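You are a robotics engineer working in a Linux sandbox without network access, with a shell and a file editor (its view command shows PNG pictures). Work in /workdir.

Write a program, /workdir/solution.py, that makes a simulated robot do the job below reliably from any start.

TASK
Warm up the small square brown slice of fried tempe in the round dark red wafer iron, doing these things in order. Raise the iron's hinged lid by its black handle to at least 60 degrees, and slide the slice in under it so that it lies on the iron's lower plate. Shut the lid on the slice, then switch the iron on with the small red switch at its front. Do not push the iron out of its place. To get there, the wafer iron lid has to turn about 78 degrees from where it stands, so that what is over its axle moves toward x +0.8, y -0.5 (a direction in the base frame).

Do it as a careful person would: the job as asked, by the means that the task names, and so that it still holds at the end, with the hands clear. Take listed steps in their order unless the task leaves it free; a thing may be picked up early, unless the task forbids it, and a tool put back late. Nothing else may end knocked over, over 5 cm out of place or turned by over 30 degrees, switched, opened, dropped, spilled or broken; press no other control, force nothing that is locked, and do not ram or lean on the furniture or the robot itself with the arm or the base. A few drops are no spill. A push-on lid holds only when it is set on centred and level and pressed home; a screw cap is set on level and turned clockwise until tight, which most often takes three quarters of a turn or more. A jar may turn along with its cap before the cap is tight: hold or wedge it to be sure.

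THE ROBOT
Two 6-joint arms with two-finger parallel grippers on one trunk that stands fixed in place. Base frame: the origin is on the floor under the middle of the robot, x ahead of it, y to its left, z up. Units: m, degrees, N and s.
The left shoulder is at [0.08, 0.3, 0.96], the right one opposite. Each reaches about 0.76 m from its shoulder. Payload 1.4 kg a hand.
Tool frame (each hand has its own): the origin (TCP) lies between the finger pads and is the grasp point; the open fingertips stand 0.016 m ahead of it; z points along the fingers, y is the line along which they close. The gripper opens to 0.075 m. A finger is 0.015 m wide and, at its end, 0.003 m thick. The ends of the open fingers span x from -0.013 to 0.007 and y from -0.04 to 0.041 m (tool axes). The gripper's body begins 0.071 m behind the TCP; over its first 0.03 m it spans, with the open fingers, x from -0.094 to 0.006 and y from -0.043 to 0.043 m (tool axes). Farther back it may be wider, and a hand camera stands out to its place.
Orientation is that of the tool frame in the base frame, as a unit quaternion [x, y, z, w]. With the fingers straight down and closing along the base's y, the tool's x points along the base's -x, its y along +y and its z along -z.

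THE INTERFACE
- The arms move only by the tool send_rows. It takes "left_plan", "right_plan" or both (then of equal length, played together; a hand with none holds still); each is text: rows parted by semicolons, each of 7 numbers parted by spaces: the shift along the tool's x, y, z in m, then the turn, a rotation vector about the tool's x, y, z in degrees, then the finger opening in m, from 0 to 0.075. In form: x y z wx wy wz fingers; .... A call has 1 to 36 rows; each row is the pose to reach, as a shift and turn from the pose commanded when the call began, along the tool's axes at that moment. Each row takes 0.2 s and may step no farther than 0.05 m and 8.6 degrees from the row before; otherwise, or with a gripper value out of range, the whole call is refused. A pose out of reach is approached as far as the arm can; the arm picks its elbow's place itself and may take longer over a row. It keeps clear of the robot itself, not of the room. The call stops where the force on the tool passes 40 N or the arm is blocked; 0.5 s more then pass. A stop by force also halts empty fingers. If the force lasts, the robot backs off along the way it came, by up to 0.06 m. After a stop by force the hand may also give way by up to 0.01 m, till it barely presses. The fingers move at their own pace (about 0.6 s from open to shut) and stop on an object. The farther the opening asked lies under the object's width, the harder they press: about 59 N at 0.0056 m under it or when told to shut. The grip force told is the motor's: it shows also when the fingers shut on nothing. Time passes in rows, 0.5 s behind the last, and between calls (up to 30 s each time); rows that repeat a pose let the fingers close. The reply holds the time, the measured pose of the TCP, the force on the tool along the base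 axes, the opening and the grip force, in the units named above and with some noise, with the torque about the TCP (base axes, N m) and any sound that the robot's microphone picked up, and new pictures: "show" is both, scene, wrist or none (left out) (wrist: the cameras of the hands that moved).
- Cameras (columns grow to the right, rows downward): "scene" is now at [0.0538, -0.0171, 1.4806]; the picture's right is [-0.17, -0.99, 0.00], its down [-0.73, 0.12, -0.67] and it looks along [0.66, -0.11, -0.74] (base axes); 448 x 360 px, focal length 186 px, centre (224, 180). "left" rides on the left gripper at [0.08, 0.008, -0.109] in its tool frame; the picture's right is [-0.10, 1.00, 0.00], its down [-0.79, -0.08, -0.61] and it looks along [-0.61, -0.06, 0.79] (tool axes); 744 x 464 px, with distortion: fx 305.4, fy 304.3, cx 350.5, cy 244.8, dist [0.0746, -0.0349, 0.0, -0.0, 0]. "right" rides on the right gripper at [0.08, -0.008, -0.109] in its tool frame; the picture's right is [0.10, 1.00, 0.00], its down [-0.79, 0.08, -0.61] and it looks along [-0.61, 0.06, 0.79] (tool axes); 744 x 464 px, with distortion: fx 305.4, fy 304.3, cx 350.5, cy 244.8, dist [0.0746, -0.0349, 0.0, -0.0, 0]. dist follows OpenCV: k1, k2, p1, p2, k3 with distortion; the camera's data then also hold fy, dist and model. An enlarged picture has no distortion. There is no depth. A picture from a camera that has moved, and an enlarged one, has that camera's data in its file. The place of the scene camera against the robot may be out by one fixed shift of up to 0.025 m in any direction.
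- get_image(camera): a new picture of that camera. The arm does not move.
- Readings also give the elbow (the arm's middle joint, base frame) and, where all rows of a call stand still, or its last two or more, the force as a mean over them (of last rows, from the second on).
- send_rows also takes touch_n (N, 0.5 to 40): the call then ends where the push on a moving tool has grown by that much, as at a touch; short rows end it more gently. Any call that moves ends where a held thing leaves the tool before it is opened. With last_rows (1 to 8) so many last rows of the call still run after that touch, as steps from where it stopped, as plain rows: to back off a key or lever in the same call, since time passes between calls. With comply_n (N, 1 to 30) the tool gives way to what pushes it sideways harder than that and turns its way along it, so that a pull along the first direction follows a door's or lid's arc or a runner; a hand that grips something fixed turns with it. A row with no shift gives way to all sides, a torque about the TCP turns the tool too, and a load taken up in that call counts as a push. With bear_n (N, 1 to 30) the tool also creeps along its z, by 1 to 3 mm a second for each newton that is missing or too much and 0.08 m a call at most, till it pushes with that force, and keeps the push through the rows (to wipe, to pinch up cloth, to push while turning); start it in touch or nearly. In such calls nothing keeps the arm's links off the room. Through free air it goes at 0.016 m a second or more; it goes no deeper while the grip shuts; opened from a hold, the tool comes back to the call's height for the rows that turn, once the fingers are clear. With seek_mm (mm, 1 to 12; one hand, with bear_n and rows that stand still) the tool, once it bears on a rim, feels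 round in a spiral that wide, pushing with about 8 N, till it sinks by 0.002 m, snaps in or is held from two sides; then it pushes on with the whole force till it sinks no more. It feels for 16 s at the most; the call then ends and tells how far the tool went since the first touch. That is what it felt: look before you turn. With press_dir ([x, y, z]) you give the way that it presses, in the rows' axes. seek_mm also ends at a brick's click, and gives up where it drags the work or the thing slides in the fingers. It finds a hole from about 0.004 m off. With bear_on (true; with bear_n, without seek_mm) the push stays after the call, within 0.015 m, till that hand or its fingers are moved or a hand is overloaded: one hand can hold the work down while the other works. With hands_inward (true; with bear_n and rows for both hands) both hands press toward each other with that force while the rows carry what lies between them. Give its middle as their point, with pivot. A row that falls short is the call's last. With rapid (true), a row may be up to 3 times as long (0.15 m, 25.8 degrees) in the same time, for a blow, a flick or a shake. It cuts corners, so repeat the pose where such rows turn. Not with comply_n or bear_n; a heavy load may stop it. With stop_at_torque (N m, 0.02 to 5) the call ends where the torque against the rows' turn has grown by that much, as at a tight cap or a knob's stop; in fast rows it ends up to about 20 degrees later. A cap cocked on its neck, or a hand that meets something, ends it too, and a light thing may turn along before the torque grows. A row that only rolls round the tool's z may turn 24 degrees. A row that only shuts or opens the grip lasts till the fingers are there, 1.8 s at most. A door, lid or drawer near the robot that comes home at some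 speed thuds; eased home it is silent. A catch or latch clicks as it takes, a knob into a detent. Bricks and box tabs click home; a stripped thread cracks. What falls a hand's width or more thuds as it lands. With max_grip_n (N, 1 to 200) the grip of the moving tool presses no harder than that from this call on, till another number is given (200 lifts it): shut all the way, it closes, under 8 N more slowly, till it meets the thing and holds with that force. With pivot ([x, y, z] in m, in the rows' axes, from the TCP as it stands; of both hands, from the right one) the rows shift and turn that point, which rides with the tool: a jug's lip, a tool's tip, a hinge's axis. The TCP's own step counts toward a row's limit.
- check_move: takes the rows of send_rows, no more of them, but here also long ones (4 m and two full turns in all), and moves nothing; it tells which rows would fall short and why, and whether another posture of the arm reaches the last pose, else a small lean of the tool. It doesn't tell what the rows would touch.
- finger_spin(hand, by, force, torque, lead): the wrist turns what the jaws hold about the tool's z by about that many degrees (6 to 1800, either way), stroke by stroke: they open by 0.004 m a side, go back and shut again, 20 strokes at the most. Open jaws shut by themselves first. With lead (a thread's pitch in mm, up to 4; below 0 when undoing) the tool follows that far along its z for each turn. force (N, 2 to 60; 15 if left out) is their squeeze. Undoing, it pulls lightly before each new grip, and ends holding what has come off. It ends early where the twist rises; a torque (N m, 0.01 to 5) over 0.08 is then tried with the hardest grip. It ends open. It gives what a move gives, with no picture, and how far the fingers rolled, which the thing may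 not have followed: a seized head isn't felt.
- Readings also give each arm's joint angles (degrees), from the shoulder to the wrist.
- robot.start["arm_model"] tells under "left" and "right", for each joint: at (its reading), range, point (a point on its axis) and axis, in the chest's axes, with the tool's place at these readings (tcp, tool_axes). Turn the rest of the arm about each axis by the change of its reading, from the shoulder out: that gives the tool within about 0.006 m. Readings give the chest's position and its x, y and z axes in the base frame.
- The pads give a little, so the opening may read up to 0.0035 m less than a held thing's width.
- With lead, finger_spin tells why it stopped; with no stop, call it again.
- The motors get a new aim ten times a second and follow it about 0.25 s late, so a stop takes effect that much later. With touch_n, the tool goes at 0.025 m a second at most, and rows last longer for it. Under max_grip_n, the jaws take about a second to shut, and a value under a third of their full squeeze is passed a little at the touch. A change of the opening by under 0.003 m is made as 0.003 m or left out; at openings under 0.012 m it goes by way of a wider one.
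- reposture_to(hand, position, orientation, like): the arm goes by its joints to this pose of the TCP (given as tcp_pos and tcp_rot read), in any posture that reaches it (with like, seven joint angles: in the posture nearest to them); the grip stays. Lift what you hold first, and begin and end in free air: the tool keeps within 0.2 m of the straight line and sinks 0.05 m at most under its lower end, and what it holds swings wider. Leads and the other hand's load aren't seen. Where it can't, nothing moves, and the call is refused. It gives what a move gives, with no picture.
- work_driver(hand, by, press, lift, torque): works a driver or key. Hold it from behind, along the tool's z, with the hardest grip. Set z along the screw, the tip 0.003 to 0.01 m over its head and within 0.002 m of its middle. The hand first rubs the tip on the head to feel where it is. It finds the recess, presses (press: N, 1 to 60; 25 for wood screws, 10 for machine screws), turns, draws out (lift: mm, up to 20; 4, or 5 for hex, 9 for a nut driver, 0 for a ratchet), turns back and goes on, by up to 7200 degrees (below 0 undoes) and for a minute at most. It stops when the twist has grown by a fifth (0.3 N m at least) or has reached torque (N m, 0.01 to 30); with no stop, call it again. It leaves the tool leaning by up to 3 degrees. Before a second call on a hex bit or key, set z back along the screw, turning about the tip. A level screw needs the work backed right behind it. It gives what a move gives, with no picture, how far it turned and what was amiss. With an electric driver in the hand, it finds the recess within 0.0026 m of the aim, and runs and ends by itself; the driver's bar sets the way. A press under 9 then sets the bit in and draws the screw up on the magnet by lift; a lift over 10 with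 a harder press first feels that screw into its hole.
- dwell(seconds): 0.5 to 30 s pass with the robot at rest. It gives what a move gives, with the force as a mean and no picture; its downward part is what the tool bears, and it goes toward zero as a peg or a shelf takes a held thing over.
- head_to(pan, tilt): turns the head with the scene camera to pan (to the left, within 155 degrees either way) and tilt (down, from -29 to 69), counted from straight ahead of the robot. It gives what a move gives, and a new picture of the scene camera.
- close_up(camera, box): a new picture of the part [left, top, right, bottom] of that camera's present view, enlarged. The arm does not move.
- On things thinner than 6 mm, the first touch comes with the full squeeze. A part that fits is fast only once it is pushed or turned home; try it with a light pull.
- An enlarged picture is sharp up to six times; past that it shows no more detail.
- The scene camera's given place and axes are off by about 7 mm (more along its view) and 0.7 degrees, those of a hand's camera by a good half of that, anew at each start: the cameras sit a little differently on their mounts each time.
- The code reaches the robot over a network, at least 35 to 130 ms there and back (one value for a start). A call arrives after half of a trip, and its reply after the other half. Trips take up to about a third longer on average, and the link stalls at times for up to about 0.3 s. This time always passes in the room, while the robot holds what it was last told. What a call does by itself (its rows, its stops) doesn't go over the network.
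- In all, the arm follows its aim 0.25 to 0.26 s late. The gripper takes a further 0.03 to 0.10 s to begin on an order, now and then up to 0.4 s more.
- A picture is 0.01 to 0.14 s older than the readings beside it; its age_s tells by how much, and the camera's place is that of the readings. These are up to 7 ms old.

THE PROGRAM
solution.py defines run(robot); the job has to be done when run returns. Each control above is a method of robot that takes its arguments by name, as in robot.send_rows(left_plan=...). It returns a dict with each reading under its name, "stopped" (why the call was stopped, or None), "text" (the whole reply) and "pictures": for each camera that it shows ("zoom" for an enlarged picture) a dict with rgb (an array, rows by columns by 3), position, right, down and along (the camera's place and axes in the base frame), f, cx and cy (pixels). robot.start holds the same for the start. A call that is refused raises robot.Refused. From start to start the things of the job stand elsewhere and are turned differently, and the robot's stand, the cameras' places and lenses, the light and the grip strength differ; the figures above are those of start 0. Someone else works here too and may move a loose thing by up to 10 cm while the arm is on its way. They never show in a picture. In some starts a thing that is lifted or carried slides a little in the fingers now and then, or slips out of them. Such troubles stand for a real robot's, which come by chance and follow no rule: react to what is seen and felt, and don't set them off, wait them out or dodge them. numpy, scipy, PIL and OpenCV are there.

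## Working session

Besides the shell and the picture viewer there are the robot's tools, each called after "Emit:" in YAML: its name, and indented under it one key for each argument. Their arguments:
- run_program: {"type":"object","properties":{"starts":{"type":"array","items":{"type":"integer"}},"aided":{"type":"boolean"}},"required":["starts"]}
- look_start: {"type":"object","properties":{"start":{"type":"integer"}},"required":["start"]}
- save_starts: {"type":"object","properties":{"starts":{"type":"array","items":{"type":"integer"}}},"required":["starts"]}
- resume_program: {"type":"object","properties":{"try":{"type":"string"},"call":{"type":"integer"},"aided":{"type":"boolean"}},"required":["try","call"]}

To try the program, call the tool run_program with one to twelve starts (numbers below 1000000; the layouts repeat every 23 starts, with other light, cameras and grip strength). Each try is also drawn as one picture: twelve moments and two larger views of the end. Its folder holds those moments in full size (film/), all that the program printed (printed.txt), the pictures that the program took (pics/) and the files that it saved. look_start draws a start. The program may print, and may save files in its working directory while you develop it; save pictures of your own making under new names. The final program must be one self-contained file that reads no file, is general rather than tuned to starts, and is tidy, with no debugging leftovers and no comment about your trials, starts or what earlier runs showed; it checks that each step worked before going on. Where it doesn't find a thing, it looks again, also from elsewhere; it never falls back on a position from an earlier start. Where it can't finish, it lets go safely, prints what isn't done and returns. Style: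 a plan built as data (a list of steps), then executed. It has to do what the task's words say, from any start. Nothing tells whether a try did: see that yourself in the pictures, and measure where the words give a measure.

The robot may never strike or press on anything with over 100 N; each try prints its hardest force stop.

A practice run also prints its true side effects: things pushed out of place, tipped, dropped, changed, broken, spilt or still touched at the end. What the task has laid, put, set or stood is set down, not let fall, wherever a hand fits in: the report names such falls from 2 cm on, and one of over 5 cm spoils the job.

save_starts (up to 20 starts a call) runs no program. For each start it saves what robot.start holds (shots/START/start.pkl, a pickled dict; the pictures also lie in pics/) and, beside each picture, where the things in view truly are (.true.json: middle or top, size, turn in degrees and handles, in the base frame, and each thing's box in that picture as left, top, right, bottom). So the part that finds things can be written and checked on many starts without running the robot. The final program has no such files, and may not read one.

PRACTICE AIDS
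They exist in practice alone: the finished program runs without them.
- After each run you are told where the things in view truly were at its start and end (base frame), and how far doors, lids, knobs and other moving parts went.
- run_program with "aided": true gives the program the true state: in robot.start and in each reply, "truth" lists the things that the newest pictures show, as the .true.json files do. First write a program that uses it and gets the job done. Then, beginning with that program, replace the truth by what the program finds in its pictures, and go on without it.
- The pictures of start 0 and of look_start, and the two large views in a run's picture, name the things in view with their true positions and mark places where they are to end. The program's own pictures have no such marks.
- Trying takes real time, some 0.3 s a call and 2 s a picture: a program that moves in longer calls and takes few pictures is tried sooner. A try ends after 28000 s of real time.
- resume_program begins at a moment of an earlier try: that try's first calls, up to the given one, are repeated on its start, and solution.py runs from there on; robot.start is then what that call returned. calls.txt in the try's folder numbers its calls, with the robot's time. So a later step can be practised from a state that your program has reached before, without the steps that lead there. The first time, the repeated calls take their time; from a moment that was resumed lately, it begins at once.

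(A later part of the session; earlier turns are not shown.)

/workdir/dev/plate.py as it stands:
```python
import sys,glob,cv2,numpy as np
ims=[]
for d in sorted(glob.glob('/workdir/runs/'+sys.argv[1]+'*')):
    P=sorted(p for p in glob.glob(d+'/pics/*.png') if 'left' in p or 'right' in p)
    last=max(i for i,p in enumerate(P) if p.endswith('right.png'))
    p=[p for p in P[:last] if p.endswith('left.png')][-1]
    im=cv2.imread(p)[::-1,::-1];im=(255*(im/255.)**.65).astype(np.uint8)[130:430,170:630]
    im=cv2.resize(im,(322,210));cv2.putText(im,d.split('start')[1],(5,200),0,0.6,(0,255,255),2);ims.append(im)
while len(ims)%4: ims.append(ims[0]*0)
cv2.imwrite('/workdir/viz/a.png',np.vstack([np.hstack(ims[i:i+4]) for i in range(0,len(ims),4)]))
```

Emit:
run_program:
  starts: [1018,1019,1020,1021,1022,1023,1024,1025,1026,1027,1028,1029]

```text
start 1018: the program ran to its end; ended at 122 s after 77 calls; force stops 0; side effects: none; picture: runs/030_start1018/film.png
truly, at the start (base frame, m): wafer iron lid middle [0.528, -0.125, 0.952], turned to -0.0 degrees (shut 0.0, open 100.0); fried tempe slice middle [0.511, 0.067, 0.874], turned -68.0 degrees; wafer iron switch middle [0.426, -0.045, 0.897], turned to -12.0 degrees (shut -12.0, open 12.0); sauce bowl middle [0.504, 0.383, 0.897], turned -89.0 degrees; batter jug middle [0.505, -0.416, 0.918], turned -149.0 degrees; electric wafer iron middle [0.532, -0.127, 0.901], turned -119.0 degrees; enamel milk cup middle [0.483, 0.505, 0.906], turned -89.0 degrees
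truly, at the end (base frame, m): wafer iron lid middle [0.528, -0.125, 0.952], turned to 0.1 degrees (shut 0.0, open 100.0); fried tempe slice middle [0.53, -0.125, 0.93], turned -133.0 degrees; wafer iron switch middle [0.426, -0.044, 0.899], turned to 12.0 degrees (shut -12.0, open 12.0); sauce bowl middle [0.504, 0.383, 0.897], turned -89.0 degrees; batter jug middle [0.505, -0.416, 0.918], turned -149.0 degrees; electric wafer iron middle [0.532, -0.127, 0.901], turned -120.0 degrees; enamel milk cup middle [0.483, 0.505, 0.906], turned -89.0 degrees; peanut mill crank middle [0.747, 0.125, 0.989], turned to 0.0 degrees (shut 0.0, open 360.0); electric wafer iron cord middle [0.799, -0.294, 0.963]
truly, parts that move: wafer iron lid turns from 0 (shut) to 100 (open) degrees: -0 at the start, -0 to 75.3 on the way, 0.1 at the end; wafer iron switch turns from -12 (shut) to 12 (open) degrees: -12 at the start, -12 to 12 on the way, 12 at the end; peanut mill crank turns from 0 (shut) to 360 (open) degrees: 0 at the start, 0 to 0 on the way, 0 at the end
Done: find the wafer iron.
Done: find the slice.
Done: get the hands ready.
Done: raise the lid.
Done: lay the slice on the plate.
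Done: shut the lid.
Done: switch the iron on.

start 1019: the program ran to its end; ended at 118 s after 73 calls; force stops 0; side effects: none; picture: runs/030_start1019/film.png
truly, at the start (base frame, m): wafer iron lid middle [0.563, -0.148, 0.952], turned to -0.0 degrees (shut 0.0, open 100.0); fried tempe slice middle [0.556, 0.047, 0.874], turned 122.0 degrees; wafer iron switch middle [0.463, -0.065, 0.897], turned to -12.0 degrees (shut -12.0, open 12.0); sauce bowl middle [0.553, 0.36, 0.897], turned -91.0 degrees; batter jug middle [0.532, -0.438, 0.918], turned -151.0 degrees; electric wafer iron middle [0.567, -0.151, 0.901], turned -121.0 degrees; enamel milk cup middle [0.535, 0.482, 0.906], turned -91.0 degrees; electric wafer iron cord middle [0.829, -0.324, 0.963]
truly, at the end (base frame, m): wafer iron lid middle [0.562, -0.147, 0.952], turned to 0.1 degrees (shut 0.0, open 100.0); wafer iron switch middle [0.464, -0.063, 0.899], turned to 11.9 degrees (shut -12.0, open 12.0); sauce bowl middle [0.553, 0.36, 0.897], turned -91.0 degrees; batter jug middle [0.532, -0.438, 0.918], turned -151.0 degrees; electric wafer iron middle [0.566, -0.149, 0.901], turned -122.0 degrees; enamel milk cup middle [0.535, 0.482, 0.906], turned -91.0 degrees
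truly, parts that move: wafer iron lid turns from 0 (shut) to 100 (open) degrees: -0 at the start, -0 to 76.1 on the way, 0.1 at the end; wafer iron switch turns from -12 (shut) to 12 (open) degrees: -12 at the start, -12 to 11.9 on the way, 11.9 at the end; peanut mill crank turns from 0 (shut) to 360 (open) degrees: 0 at the start, 0 to 0 on the way, 0 at the end
Done: find the wafer iron.
Done: find the slice.
Done: get the hands ready.
Done: raise the lid.
Done: lay the slice on the plate.
Done: shut the lid.
Done: switch the iron on.

start 1020: the program ran to its end; ended at 124 s after 76 calls; force stops 0; side effects: none; picture: runs/030_start1020/film.png
truly, at the start (base frame, m): wafer iron lid middle [0.563, -0.066, 0.952], turned to -0.0 degrees (shut 0.0, open 100.0); fried tempe slice middle [0.524, 0.146, 0.874], turned -143.0 degrees; wafer iron switch middle [0.456, 0.006, 0.897], turned to -12.0 degrees (shut -12.0, open 12.0); batter jug middle [0.563, -0.358, 0.918], turned -145.0 degrees; sauce bowl middle [0.502, 0.438, 0.897], turned -85.0 degrees; electric wafer iron middle [0.568, -0.068, 0.901], turned -115.0 degrees; enamel milk cup middle [0.471, 0.558, 0.906], turned -85.0 degrees; utensil top drawer middle [0.67, -0.546, 0.678], slid to 0.0 (shut 0.0, open 0.384); blender speed dial middle [0.674, -0.641, 0.953], turned to 0.0 degrees (shut 0.0, open 120.0)
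truly, at the end (base frame, m): wafer iron lid middle [0.564, -0.066, 0.952], turned to 0.1 degrees (shut 0.0, open 100.0); wafer iron switch middle [0.456, 0.006, 0.899], turned to 11.9 degrees (shut -12.0, open 12.0); sauce bowl middle [0.502, 0.438, 0.897], turned -85.0 degrees; batter jug middle [0.563, -0.358, 0.918], turned -145.0 degrees; enamel milk cup middle [0.471, 0.558, 0.906], turned -85.0 degrees; electric wafer iron middle [0.568, -0.068, 0.901], turned -115.0 degrees; peanut mill crank middle [0.764, 0.2, 0.989], turned to 0.0 degrees (shut 0.0, open 360.0)
truly, parts that move: wafer iron lid turns from 0 (shut) to 100 (open) degrees: -0 at the start, -0 to 77.1 on the way, 0.1 at the end; wafer iron switch turns from -12 (shut) to 12 (open) degrees: -12 at the start, -12 to 11.9 on the way, 11.9 at the end; utensil top drawer slides from 0 (shut) to 384 (open) mm: 0 at the start, 0 to 0 on the way, 0 at the end; blender speed dial turns from 0 (shut) to 120 (open) degrees: 0 at the start, 0 to 0 on the way, 0 at the end; peanut mill crank turns from 0 (shut) to 360 (open) degrees: 0 at the start, 0 to 0 on the way, 0 at the end
Done: find the wafer iron.
Done: find the slice.
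Done: get the hands ready.
Done: raise the lid.
Done: lay the slice on the plate.
Done: shut the lid.
Done: switch the iron on.

start 1021: the program ran to its end; ended at 160 s after 104 calls; force stops 0; side effects: none; picture: runs/030_start1021/film.png
truly, at the start (base frame, m): wafer iron lid middle [0.572, -0.059, 0.952], turned to -0.0 degrees (shut 0.0, open 100.0); fried tempe slice middle [0.51, 0.151, 0.874], turned 136.0 degrees; wafer iron switch middle [0.464, 0.011, 0.897], turned to -12.0 degrees (shut -12.0, open 12.0); batter jug middle [0.576, -0.351, 0.918], turned -144.0 degrees; sauce bowl middle [0.504, 0.445, 0.897], turned -84.0 degrees; electric wafer iron middle [0.577, -0.061, 0.901], turned -114.0 degrees; enamel milk cup middle [0.471, 0.564, 0.906], turned -84.0 degrees; utensil top drawer middle [0.686, -0.537, 0.678], slid to 0.0 (shut 0.0, open 0.384)
truly, at the end (base frame, m): wafer iron lid middle [0.572, -0.059, 0.952], turned to 0.0 degrees (shut 0.0, open 100.0); wafer iron switch middle [0.464, 0.011, 0.899], turned to 12.0 degrees (shut -12.0, open 12.0); sauce bowl middle [0.504, 0.445, 0.897], turned -84.0 degrees; batter jug middle [0.576, -0.351, 0.918], turned -144.0 degrees; enamel milk cup middle [0.471, 0.564, 0.906], turned -84.0 degrees; electric wafer iron middle [0.577, -0.061, 0.901], turned -114.0 degrees; peanut mill crank middle [0.769, 0.21, 0.989], turned to 0.0 degrees (shut 0.0, open 360.0)
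truly, parts that move: wafer iron lid turns from 0 (shut) to 100 (open) degrees: -0 at the start, -0 to 76 on the way, 0 at the end; wafer iron switch turns from -12 (shut) to 12 (open) degrees: -12 at the start, -12 to 12 on the way, 12 at the end; utensil top drawer slides from 0 (shut) to 384 (open) mm: 0 at the start, 0 to 0 on the way, 0 at the end; peanut mill crank turns from 0 (shut) to 360 (open) degrees: 0 at the start, 0 to 0 on the way, 0 at the end
Done: find the wafer iron.
Done: find the slice.
Done: get the hands ready.
Done: raise the lid.
Done: lay the slice on the plate.
Done: shut the lid.
Done: switch the iron on.

start 1022: the program ran to its end; ended at 120 s after 76 calls; force stops 0; side effects: none; picture: runs/030_start1022/film.png
truly, at the start (base frame, m): wafer iron lid middle [0.56, -0.023, 0.952], turned to -0.0 degrees (shut 0.0, open 100.0); fried tempe slice middle [0.525, 0.184, 0.874], turned -45.0 degrees; wafer iron switch middle [0.459, 0.058, 0.897], turned to -12.0 degrees (shut -12.0, open 12.0); sauce bowl middle [0.539, 0.485, 0.897], turned -90.0 degrees; batter jug middle [0.536, -0.314, 0.918], turned -150.0 degrees; enamel milk cup middle [0.519, 0.607, 0.906], turned -90.0 degrees; electric wafer iron middle [0.564, -0.025, 0.901], turned -120.0 degrees; peanut mill crank middle [0.781, 0.226, 0.989], turned to 0.0 degrees (shut 0.0, open 360.0); utensil top drawer middle [0.628, -0.509, 0.678], slid to 0.0 (shut 0.0, open 0.384); blender speed dial middle [0.624, -0.604, 0.953], turned to 0.0 degrees (shut 0.0, open 120.0); tray cupboard left door middle [0.439, 0.314, 0.442], turned to 0.0 degrees (shut 0.0, open 110.0)
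truly, at the end (base frame, m): wafer iron lid middle [0.56, -0.022, 0.952], turned to 0.1 degrees (shut 0.0, open 100.0); fried tempe slice middle [0.561, -0.022, 0.93], turned -126.0 degrees; wafer iron switch middle [0.459, 0.059, 0.899], turned to 12.0 degrees (shut -12.0, open 12.0); batter jug middle [0.536, -0.314, 0.918], turned -150.0 degrees; sauce bowl middle [0.539, 0.485, 0.897], turned -90.0 degrees; electric wafer iron middle [0.564, -0.025, 0.901], turned -120.0 degrees; enamel milk cup middle [0.519, 0.607, 0.906], turned -90.0 degrees; blender speed dial middle [0.624, -0.604, 0.953], turned to 0.0 degrees (shut 0.0, open 120.0); peanut mill crank middle [0.781, 0.226, 0.989], turned to 0.0 degrees (shut 0.0, open 360.0)
truly, parts that move: wafer iron lid turns from 0 (shut) to 100 (open) degrees: -0 at the start, -0 to 76.8 on the way, 0.1 at the end; wafer iron switch turns from -12 (shut) to 12 (open) degrees: -12 at the start, -12 to 12 on the way, 12 at the end; peanut mill crank turns from 0 (shut) to 360 (open) degrees: 0 at the start, 0 to 0 on the way, 0 at the end; utensil top drawer slides from 0 (shut) to 384 (open) mm: 0 at the start, 0 to 0 on the way, 0 at the end; blender speed dial turns from 0 (shut) to 120 (open) degrees: 0 at the start, 0 to 0 on the way, 0 at the end; tray cupboard left door turns from 0 (shut) to 110 (open) degrees: 0 at the start, 0 to 0 on the way, 0 at the end
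Done: find the wafer iron.
Done: find the slice.
Done: get the hands ready.
Done: raise the lid.
Done: lay the slice on the plate.
Done: shut the lid.
Done: switch the iron on.

start 1023: the program ran to its end; ended at 118 s after 77 calls; force stops 0; side effects: none; picture: runs/030_start1023/film.png
truly, at the start (base frame, m): wafer iron lid middle [0.539, -0.141, 0.952], turned to -0.0 degrees (shut 0.0, open 100.0); fried tempe slice middle [0.519, 0.068, 0.874], turned -32.0 degrees; wafer iron switch middle [0.435, -0.063, 0.897], turned to -12.0 degrees (shut -12.0, open 12.0); sauce bowl middle [0.505, 0.366, 0.897], turned -88.0 degrees; batter jug middle [0.523, -0.433, 0.918], turned -148.0 degrees; enamel milk cup middle [0.481, 0.487, 0.906], turned -88.0 degrees; electric wafer iron middle [0.543, -0.144, 0.901], turned -118.0 degrees
truly, at the end (base frame, m): wafer iron lid middle [0.539, -0.141, 0.952], turned to 0.1 degrees (shut 0.0, open 100.0); wafer iron switch middle [0.436, -0.063, 0.899], turned to 12.0 degrees (shut -12.0, open 12.0); sauce bowl middle [0.505, 0.366, 0.897], turned -88.0 degrees; batter jug middle [0.523, -0.433, 0.918], turned -148.0 degrees; enamel milk cup middle [0.481, 0.487, 0.906], turned -88.0 degrees; electric wafer iron middle [0.543, -0.143, 0.901], turned -118.0 degrees; peanut mill crank middle [0.754, 0.113, 0.989], turned to 0.0 degrees (shut 0.0, open 360.0)
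truly, parts that move: wafer iron lid turns from 0 (shut) to 100 (open) degrees: -0 at the start, -0 to 76.2 on the way, 0.1 at the end; wafer iron switch turns from -12 (shut) to 12 (open) degrees: -12 at the start, -12 to 12 on the way, 12 at the end; peanut mill crank turns from 0 (shut) to 360 (open) degrees: 0 at the start, 0 to 0 on the way, 0 at the end
Done: find the wafer iron.
Done: find the slice.
Done: get the hands ready.
Done: raise the lid.
Done: lay the slice on the plate.
Done: shut the lid.
Done: switch the iron on.

start 1024: the program ran to its end; ended at 119 s after 73 calls; force stops 0; side effects: none; picture: runs/030_start1024/film.png
truly, at the start (base frame, m): wafer iron lid middle [0.547, -0.211, 0.952], turned to -0.0 degrees (shut 0.0, open 100.0); fried tempe slice middle [0.551, -0.014, 0.874], turned -7.0 degrees; wafer iron switch middle [0.456, -0.12, 0.897], turned to -12.0 degrees (shut -12.0, open 12.0); sauce bowl middle [0.585, 0.296, 0.897], turned -96.0 degrees; enamel milk cup middle [0.578, 0.419, 0.906], turned -96.0 degrees; electric wafer iron middle [0.551, -0.214, 0.901], turned -126.0 degrees; batter jug middle [0.49, -0.498, 0.918], turned -156.0 degrees
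truly, at the end (base frame, m): wafer iron lid middle [0.547, -0.211, 0.952], turned to 0.2 degrees (shut 0.0, open 100.0); fried tempe slice middle [0.528, -0.188, 0.93], turned -47.0 degrees; wafer iron switch middle [0.456, -0.118, 0.899], turned to 11.9 degrees (shut -12.0, open 12.0); electric wafer iron middle [0.551, -0.213, 0.901], turned -127.0 degrees; batter jug middle [0.49, -0.498, 0.918], turned -156.0 degrees; sauce bowl middle [0.585, 0.296, 0.897], turned -96.0 degrees; enamel milk cup middle [0.578, 0.419, 0.906], turned -96.0 degrees
truly, parts that move: wafer iron lid turns from 0 (shut) to 100 (open) degrees: -0 at the start, -0 to 76.1 on the way, 0.2 at the end; wafer iron switch turns from -12 (shut) to 12 (open) degrees: -12 at the start, -12 to 11.9 on the way, 11.9 at the end; peanut mill crank turns from 0 (shut) to 360 (open) degrees: 0 at the start, 0 to 0 on the way, 0 at the end
Done: find the wafer iron.
Done: find the slice.
Done: get the hands ready.
Done: raise the lid.
Done: lay the slice on the plate.
Done: shut the lid.
Done: switch the iron on.

start 1025: the program ran to its end; ended at 118 s after 75 calls; force stops 0; side effects: none; picture: runs/030_start1025/film.png
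truly, at the start (base frame, m): wafer iron lid middle [0.533, -0.162, 0.952], turned to -0.0 degrees (shut 0.0, open 100.0); fried tempe slice middle [0.493, 0.067, 0.874], turned 54.0 degrees; wafer iron switch middle [0.432, -0.082, 0.897], turned to -12.0 degrees (shut -12.0, open 12.0); sauce bowl middle [0.511, 0.346, 0.897], turned -89.0 degrees; enamel milk cup middle [0.49, 0.468, 0.906], turned -89.0 degrees; batter jug middle [0.51, -0.453, 0.918], turned -149.0 degrees; electric wafer iron middle [0.538, -0.164, 0.901], turned -119.0 degrees
truly, at the end (base frame, m): wafer iron lid middle [0.533, -0.162, 0.952], turned to 0.1 degrees (shut 0.0, open 100.0); wafer iron switch middle [0.432, -0.081, 0.899], turned to 12.0 degrees (shut -12.0, open 12.0); sauce bowl middle [0.511, 0.346, 0.897], turned -89.0 degrees; batter jug middle [0.51, -0.453, 0.918], turned -149.0 degrees; electric wafer iron middle [0.538, -0.164, 0.901], turned -120.0 degrees; enamel milk cup middle [0.49, 0.468, 0.906], turned -89.0 degrees
truly, parts that move: wafer iron lid turns from 0 (shut) to 100 (open) degrees: -0 at the start, -0 to 74.6 on the way, 0.1 at the end; wafer iron switch turns from -12 (shut) to 12 (open) degrees: -12 at the start, -12 to 12 on the way, 12 at the end; peanut mill crank turns from 0 (shut) to 360 (open) degrees: 0 at the start, 0 to 0 on the way, 0 at the end
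Done: find the wafer iron.
Done: find the slice.
Done: get the hands ready.
Done: raise the lid.
Done: lay the slice on the plate.
Done: shut the lid.
Done: switch the iron on.

start 1026: the program ran to its end; ended at 122 s after 77 calls; force stops 0; side effects: none; picture: runs/030_start1026/film.png
truly, at the start (base frame, m): wafer iron lid middle [0.559, -0.039, 0.952], turned to -0.0 degrees (shut 0.0, open 100.0); fried tempe slice middle [0.551, 0.162, 0.874], turned 1.0 degrees; wafer iron switch middle [0.459, 0.044, 0.897], turned to -12.0 degrees (shut -12.0, open 12.0); sauce bowl middle [0.547, 0.47, 0.897], turned -91.0 degrees; batter jug middle [0.53, -0.329, 0.918], turned -151.0 degrees; enamel milk cup middle [0.528, 0.592, 0.906], turned -91.0 degrees; electric wafer iron middle [0.563, -0.041, 0.901], turned -121.0 degrees; peanut mill crank middle [0.784, 0.207, 0.989], turned to 0.0 degrees (shut 0.0, open 360.0); utensil top drawer middle [0.619, -0.526, 0.678], slid to 0.0 (shut 0.0, open 0.384); tray cupboard left door middle [0.444, 0.3, 0.442], turned to 0.0 degrees (shut 0.0, open 110.0); blender speed dial middle [0.613, -0.621, 0.953], turned to 0.0 degrees (shut 0.0, open 120.0)
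truly, at the end (base frame, m): wafer iron lid middle [0.559, -0.038, 0.952], turned to 0.1 degrees (shut 0.0, open 100.0); wafer iron switch middle [0.46, 0.046, 0.899], turned to 12.0 degrees (shut -12.0, open 12.0); batter jug middle [0.53, -0.329, 0.918], turned -151.0 degrees; sauce bowl middle [0.547, 0.47, 0.897], turned -91.0 degrees; electric wafer iron middle [0.563, -0.04, 0.901], turned -121.0 degrees; blender speed dial middle [0.613, -0.621, 0.953], turned to 0.0 degrees (shut 0.0, open 120.0); peanut mill crank middle [0.784, 0.207, 0.989], turned to 0.0 degrees (shut 0.0, open 360.0)
truly, parts that move: wafer iron lid turns from 0 (shut) to 100 (open) degrees: -0 at the start, -0 to 76.4 on the way, 0.1 at the end; wafer iron switch turns from -12 (shut) to 12 (open) degrees: -12 at the start, -12 to 12 on the way, 12 at the end; peanut mill crank turns from 0 (shut) to 360 (open) degrees: 0 at the start, 0 to 0 on the way, 0 at the end; utensil top drawer slides from 0 (shut) to 384 (open) mm: 0 at the start, 0 to 0 on the way, 0 at the end; tray cupboard left door turns from 0 (shut) to 110 (open) degrees: 0 at the start, 0 to 0 on the way, 0 at the end; blender speed dial turns from 0 (shut) to 120 (open) degrees: 0 at the start, 0 to 0 on the way, 0 at the end
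Done: find the wafer iron.
Done: find the slice.
Done: get the hands ready.
Done: raise the lid.
Done: lay the slice on the plate.
Done: shut the lid.
Done: switch the iron on.

start 1027: the program ran to its end; ended at 122 s after 73 calls; force stops 0; side effects: none; picture: runs/030_start1027/film.png
truly, at the start (base frame, m): wafer iron lid middle [0.561, -0.086, 0.952], turned to -0.0 degrees (shut 0.0, open 100.0); fried tempe slice middle [0.519, 0.122, 0.874], turned 125.0 degrees; wafer iron switch middle [0.456, -0.009, 0.897], turned to -12.0 degrees (shut -12.0, open 12.0); batter jug middle [0.548, -0.377, 0.918], turned -147.0 degrees; sauce bowl middle [0.519, 0.421, 0.897], turned -87.0 degrees; electric wafer iron middle [0.565, -0.088, 0.901], turned -117.0 degrees; enamel milk cup middle [0.493, 0.542, 0.906], turned -87.0 degrees; utensil top drawer middle [0.648, -0.569, 0.678], slid to 0.0 (shut 0.0, open 0.384); blender speed dial middle [0.648, -0.664, 0.953], turned to 0.0 degrees (shut 0.0, open 120.0)
truly, at the end (base frame, m): wafer iron lid middle [0.561, -0.086, 0.952], turned to 0.1 degrees (shut 0.0, open 100.0); wafer iron switch middle [0.456, -0.009, 0.899], turned to 12.0 degrees (shut -12.0, open 12.0); batter jug middle [0.548, -0.377, 0.918], turned -147.0 degrees; sauce bowl middle [0.519, 0.421, 0.897], turned -87.0 degrees; electric wafer iron middle [0.565, -0.088, 0.901], turned -117.0 degrees; peanut mill crank middle [0.771, 0.172, 0.989], turned to 0.0 degrees (shut 0.0, open 360.0)
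truly, parts that move: wafer iron lid turns from 0 (shut) to 100 (open) degrees: -0 at the start, -0 to 74.1 on the way, 0.1 at the end; wafer iron switch turns from -12 (shut) to 12 (open) degrees: -12 at the start, -12 to 12 on the way, 12 at the end; utensil top drawer slides from 0 (shut) to 384 (open) mm: 0 at the start, 0 to 0 on the way, 0 at the end; blender speed dial turns from 0 (shut) to 120 (open) degrees: 0 at the start, 0 to 0 on the way, 0 at the end; peanut mill crank turns from 0 (shut) to 360 (open) degrees: 0 at the start, 0 to 0 on the way, 0 at the end
Done: find the wafer iron.
Done: find the slice.
Done: get the hands ready.
Done: raise the lid.
Done: lay the slice on the plate.
Done: shut the lid.
Done: switch the iron on.

start 1028: the program ran to its end; ended at 123 s after 76 calls; force stops 0; side effects: none; picture: runs/030_start1028/film.png
truly, at the start (base frame, m): wafer iron lid middle [0.536, -0.133, 0.952], turned to -0.0 degrees (shut 0.0, open 100.0); fried tempe slice middle [0.521, 0.077, 0.874], turned -61.0 degrees; wafer iron switch middle [0.433, -0.054, 0.897], turned to -12.0 degrees (shut -12.0, open 12.0); sauce bowl middle [0.508, 0.375, 0.897], turned -89.0 degrees; batter jug middle [0.516, -0.424, 0.918], turned -149.0 degrees; enamel milk cup middle [0.485, 0.496, 0.906], turned -89.0 degrees; electric wafer iron middle [0.54, -0.135, 0.901], turned -119.0 degrees
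truly, at the end (base frame, m): wafer iron lid middle [0.536, -0.131, 0.952], turned to 0.1 degrees (shut 0.0, open 100.0); wafer iron switch middle [0.435, -0.05, 0.899], turned to 12.0 degrees (shut -12.0, open 12.0); sauce bowl middle [0.508, 0.375, 0.897], turned -89.0 degrees; batter jug middle [0.516, -0.424, 0.918], turned -149.0 degrees; electric wafer iron middle [0.54, -0.133, 0.901], turned -120.0 degrees; peanut mill crank middle [0.753, 0.12, 0.989], turned to 0.0 degrees (shut 0.0, open 360.0)
truly, parts that move: wafer iron lid turns from 0 (shut) to 100 (open) degrees: -0 at the start, -0 to 76.2 on the way, 0.1 at the end; wafer iron switch turns from -12 (shut) to 12 (open) degrees: -12 at the start, -12 to 12 on the way, 12 at the end; peanut mill crank turns from 0 (shut) to 360 (open) degrees: 0 at the start, 0 to 0 on the way, 0 at the end
Done: find the wafer iron.
Done: find the slice.
Done: get the hands ready.
Done: raise the lid.
Done: lay the slice on the plate.
Done: shut the lid.
Done: switch the iron on.

start 1029: the program ran to its end; ended at 169 s after 107 calls; force stops 0; side effects: none; picture: runs/030_start1029/film.png
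truly, at the start (base frame, m): wafer iron lid middle [0.611, -0.097, 0.952], turned to -0.0 degrees (shut 0.0, open 100.0); fried tempe slice middle [0.578, 0.105, 0.874], turned 38.0 degrees; wafer iron switch middle [0.513, -0.012, 0.897], turned to -12.0 degrees (shut -12.0, open 12.0); batter jug middle [0.576, -0.386, 0.918], turned -152.0 degrees; sauce bowl middle [0.609, 0.412, 0.897], turned -92.0 degrees; electric wafer iron middle [0.615, -0.099, 0.901], turned -122.0 degrees; enamel milk cup middle [0.593, 0.534, 0.906], turned -92.0 degrees; utensil top drawer middle [0.661, -0.585, 0.678], slid to 0.0 (shut 0.0, open 0.384)
truly, at the end (base frame, m): wafer iron lid middle [0.611, -0.097, 0.952], turned to 0.0 degrees (shut 0.0, open 100.0); wafer iron switch middle [0.513, -0.012, 0.899], turned to 12.0 degrees (shut -12.0, open 12.0); batter jug middle [0.576, -0.386, 0.918], turned -152.0 degrees; sauce bowl middle [0.609, 0.412, 0.897], turned -92.0 degrees; electric wafer iron middle [0.615, -0.099, 0.901], turned -122.0 degrees; enamel milk cup middle [0.593, 0.534, 0.906], turned -92.0 degrees
truly, parts that move: wafer iron lid turns from 0 (shut) to 100 (open) degrees: -0 at the start, -0 to 74.4 on the way, 0 at the end; wafer iron switch turns from -12 (shut) to 12 (open) degrees: -12 at the start, -12 to 12 on the way, 12 at the end; utensil top drawer slides from 0 (shut) to 384 (open) mm: 0 at the start, 0 to 0 on the way, 0 at the end; peanut mill crank turns from 0 (shut) to 360 (open) degrees: 0 at the start, 0 to 0 on the way, 0 at the end
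Done: find the wafer iron.
Done: find the slice.
Done: get the hands ready.
Done: raise the lid.
Done: lay the slice on the plate.
Done: shut the lid.
Done: switch the iron on.
```

```bash
cd /workdir/dev && python3 plate.py 030
```

```text
(no output)
```

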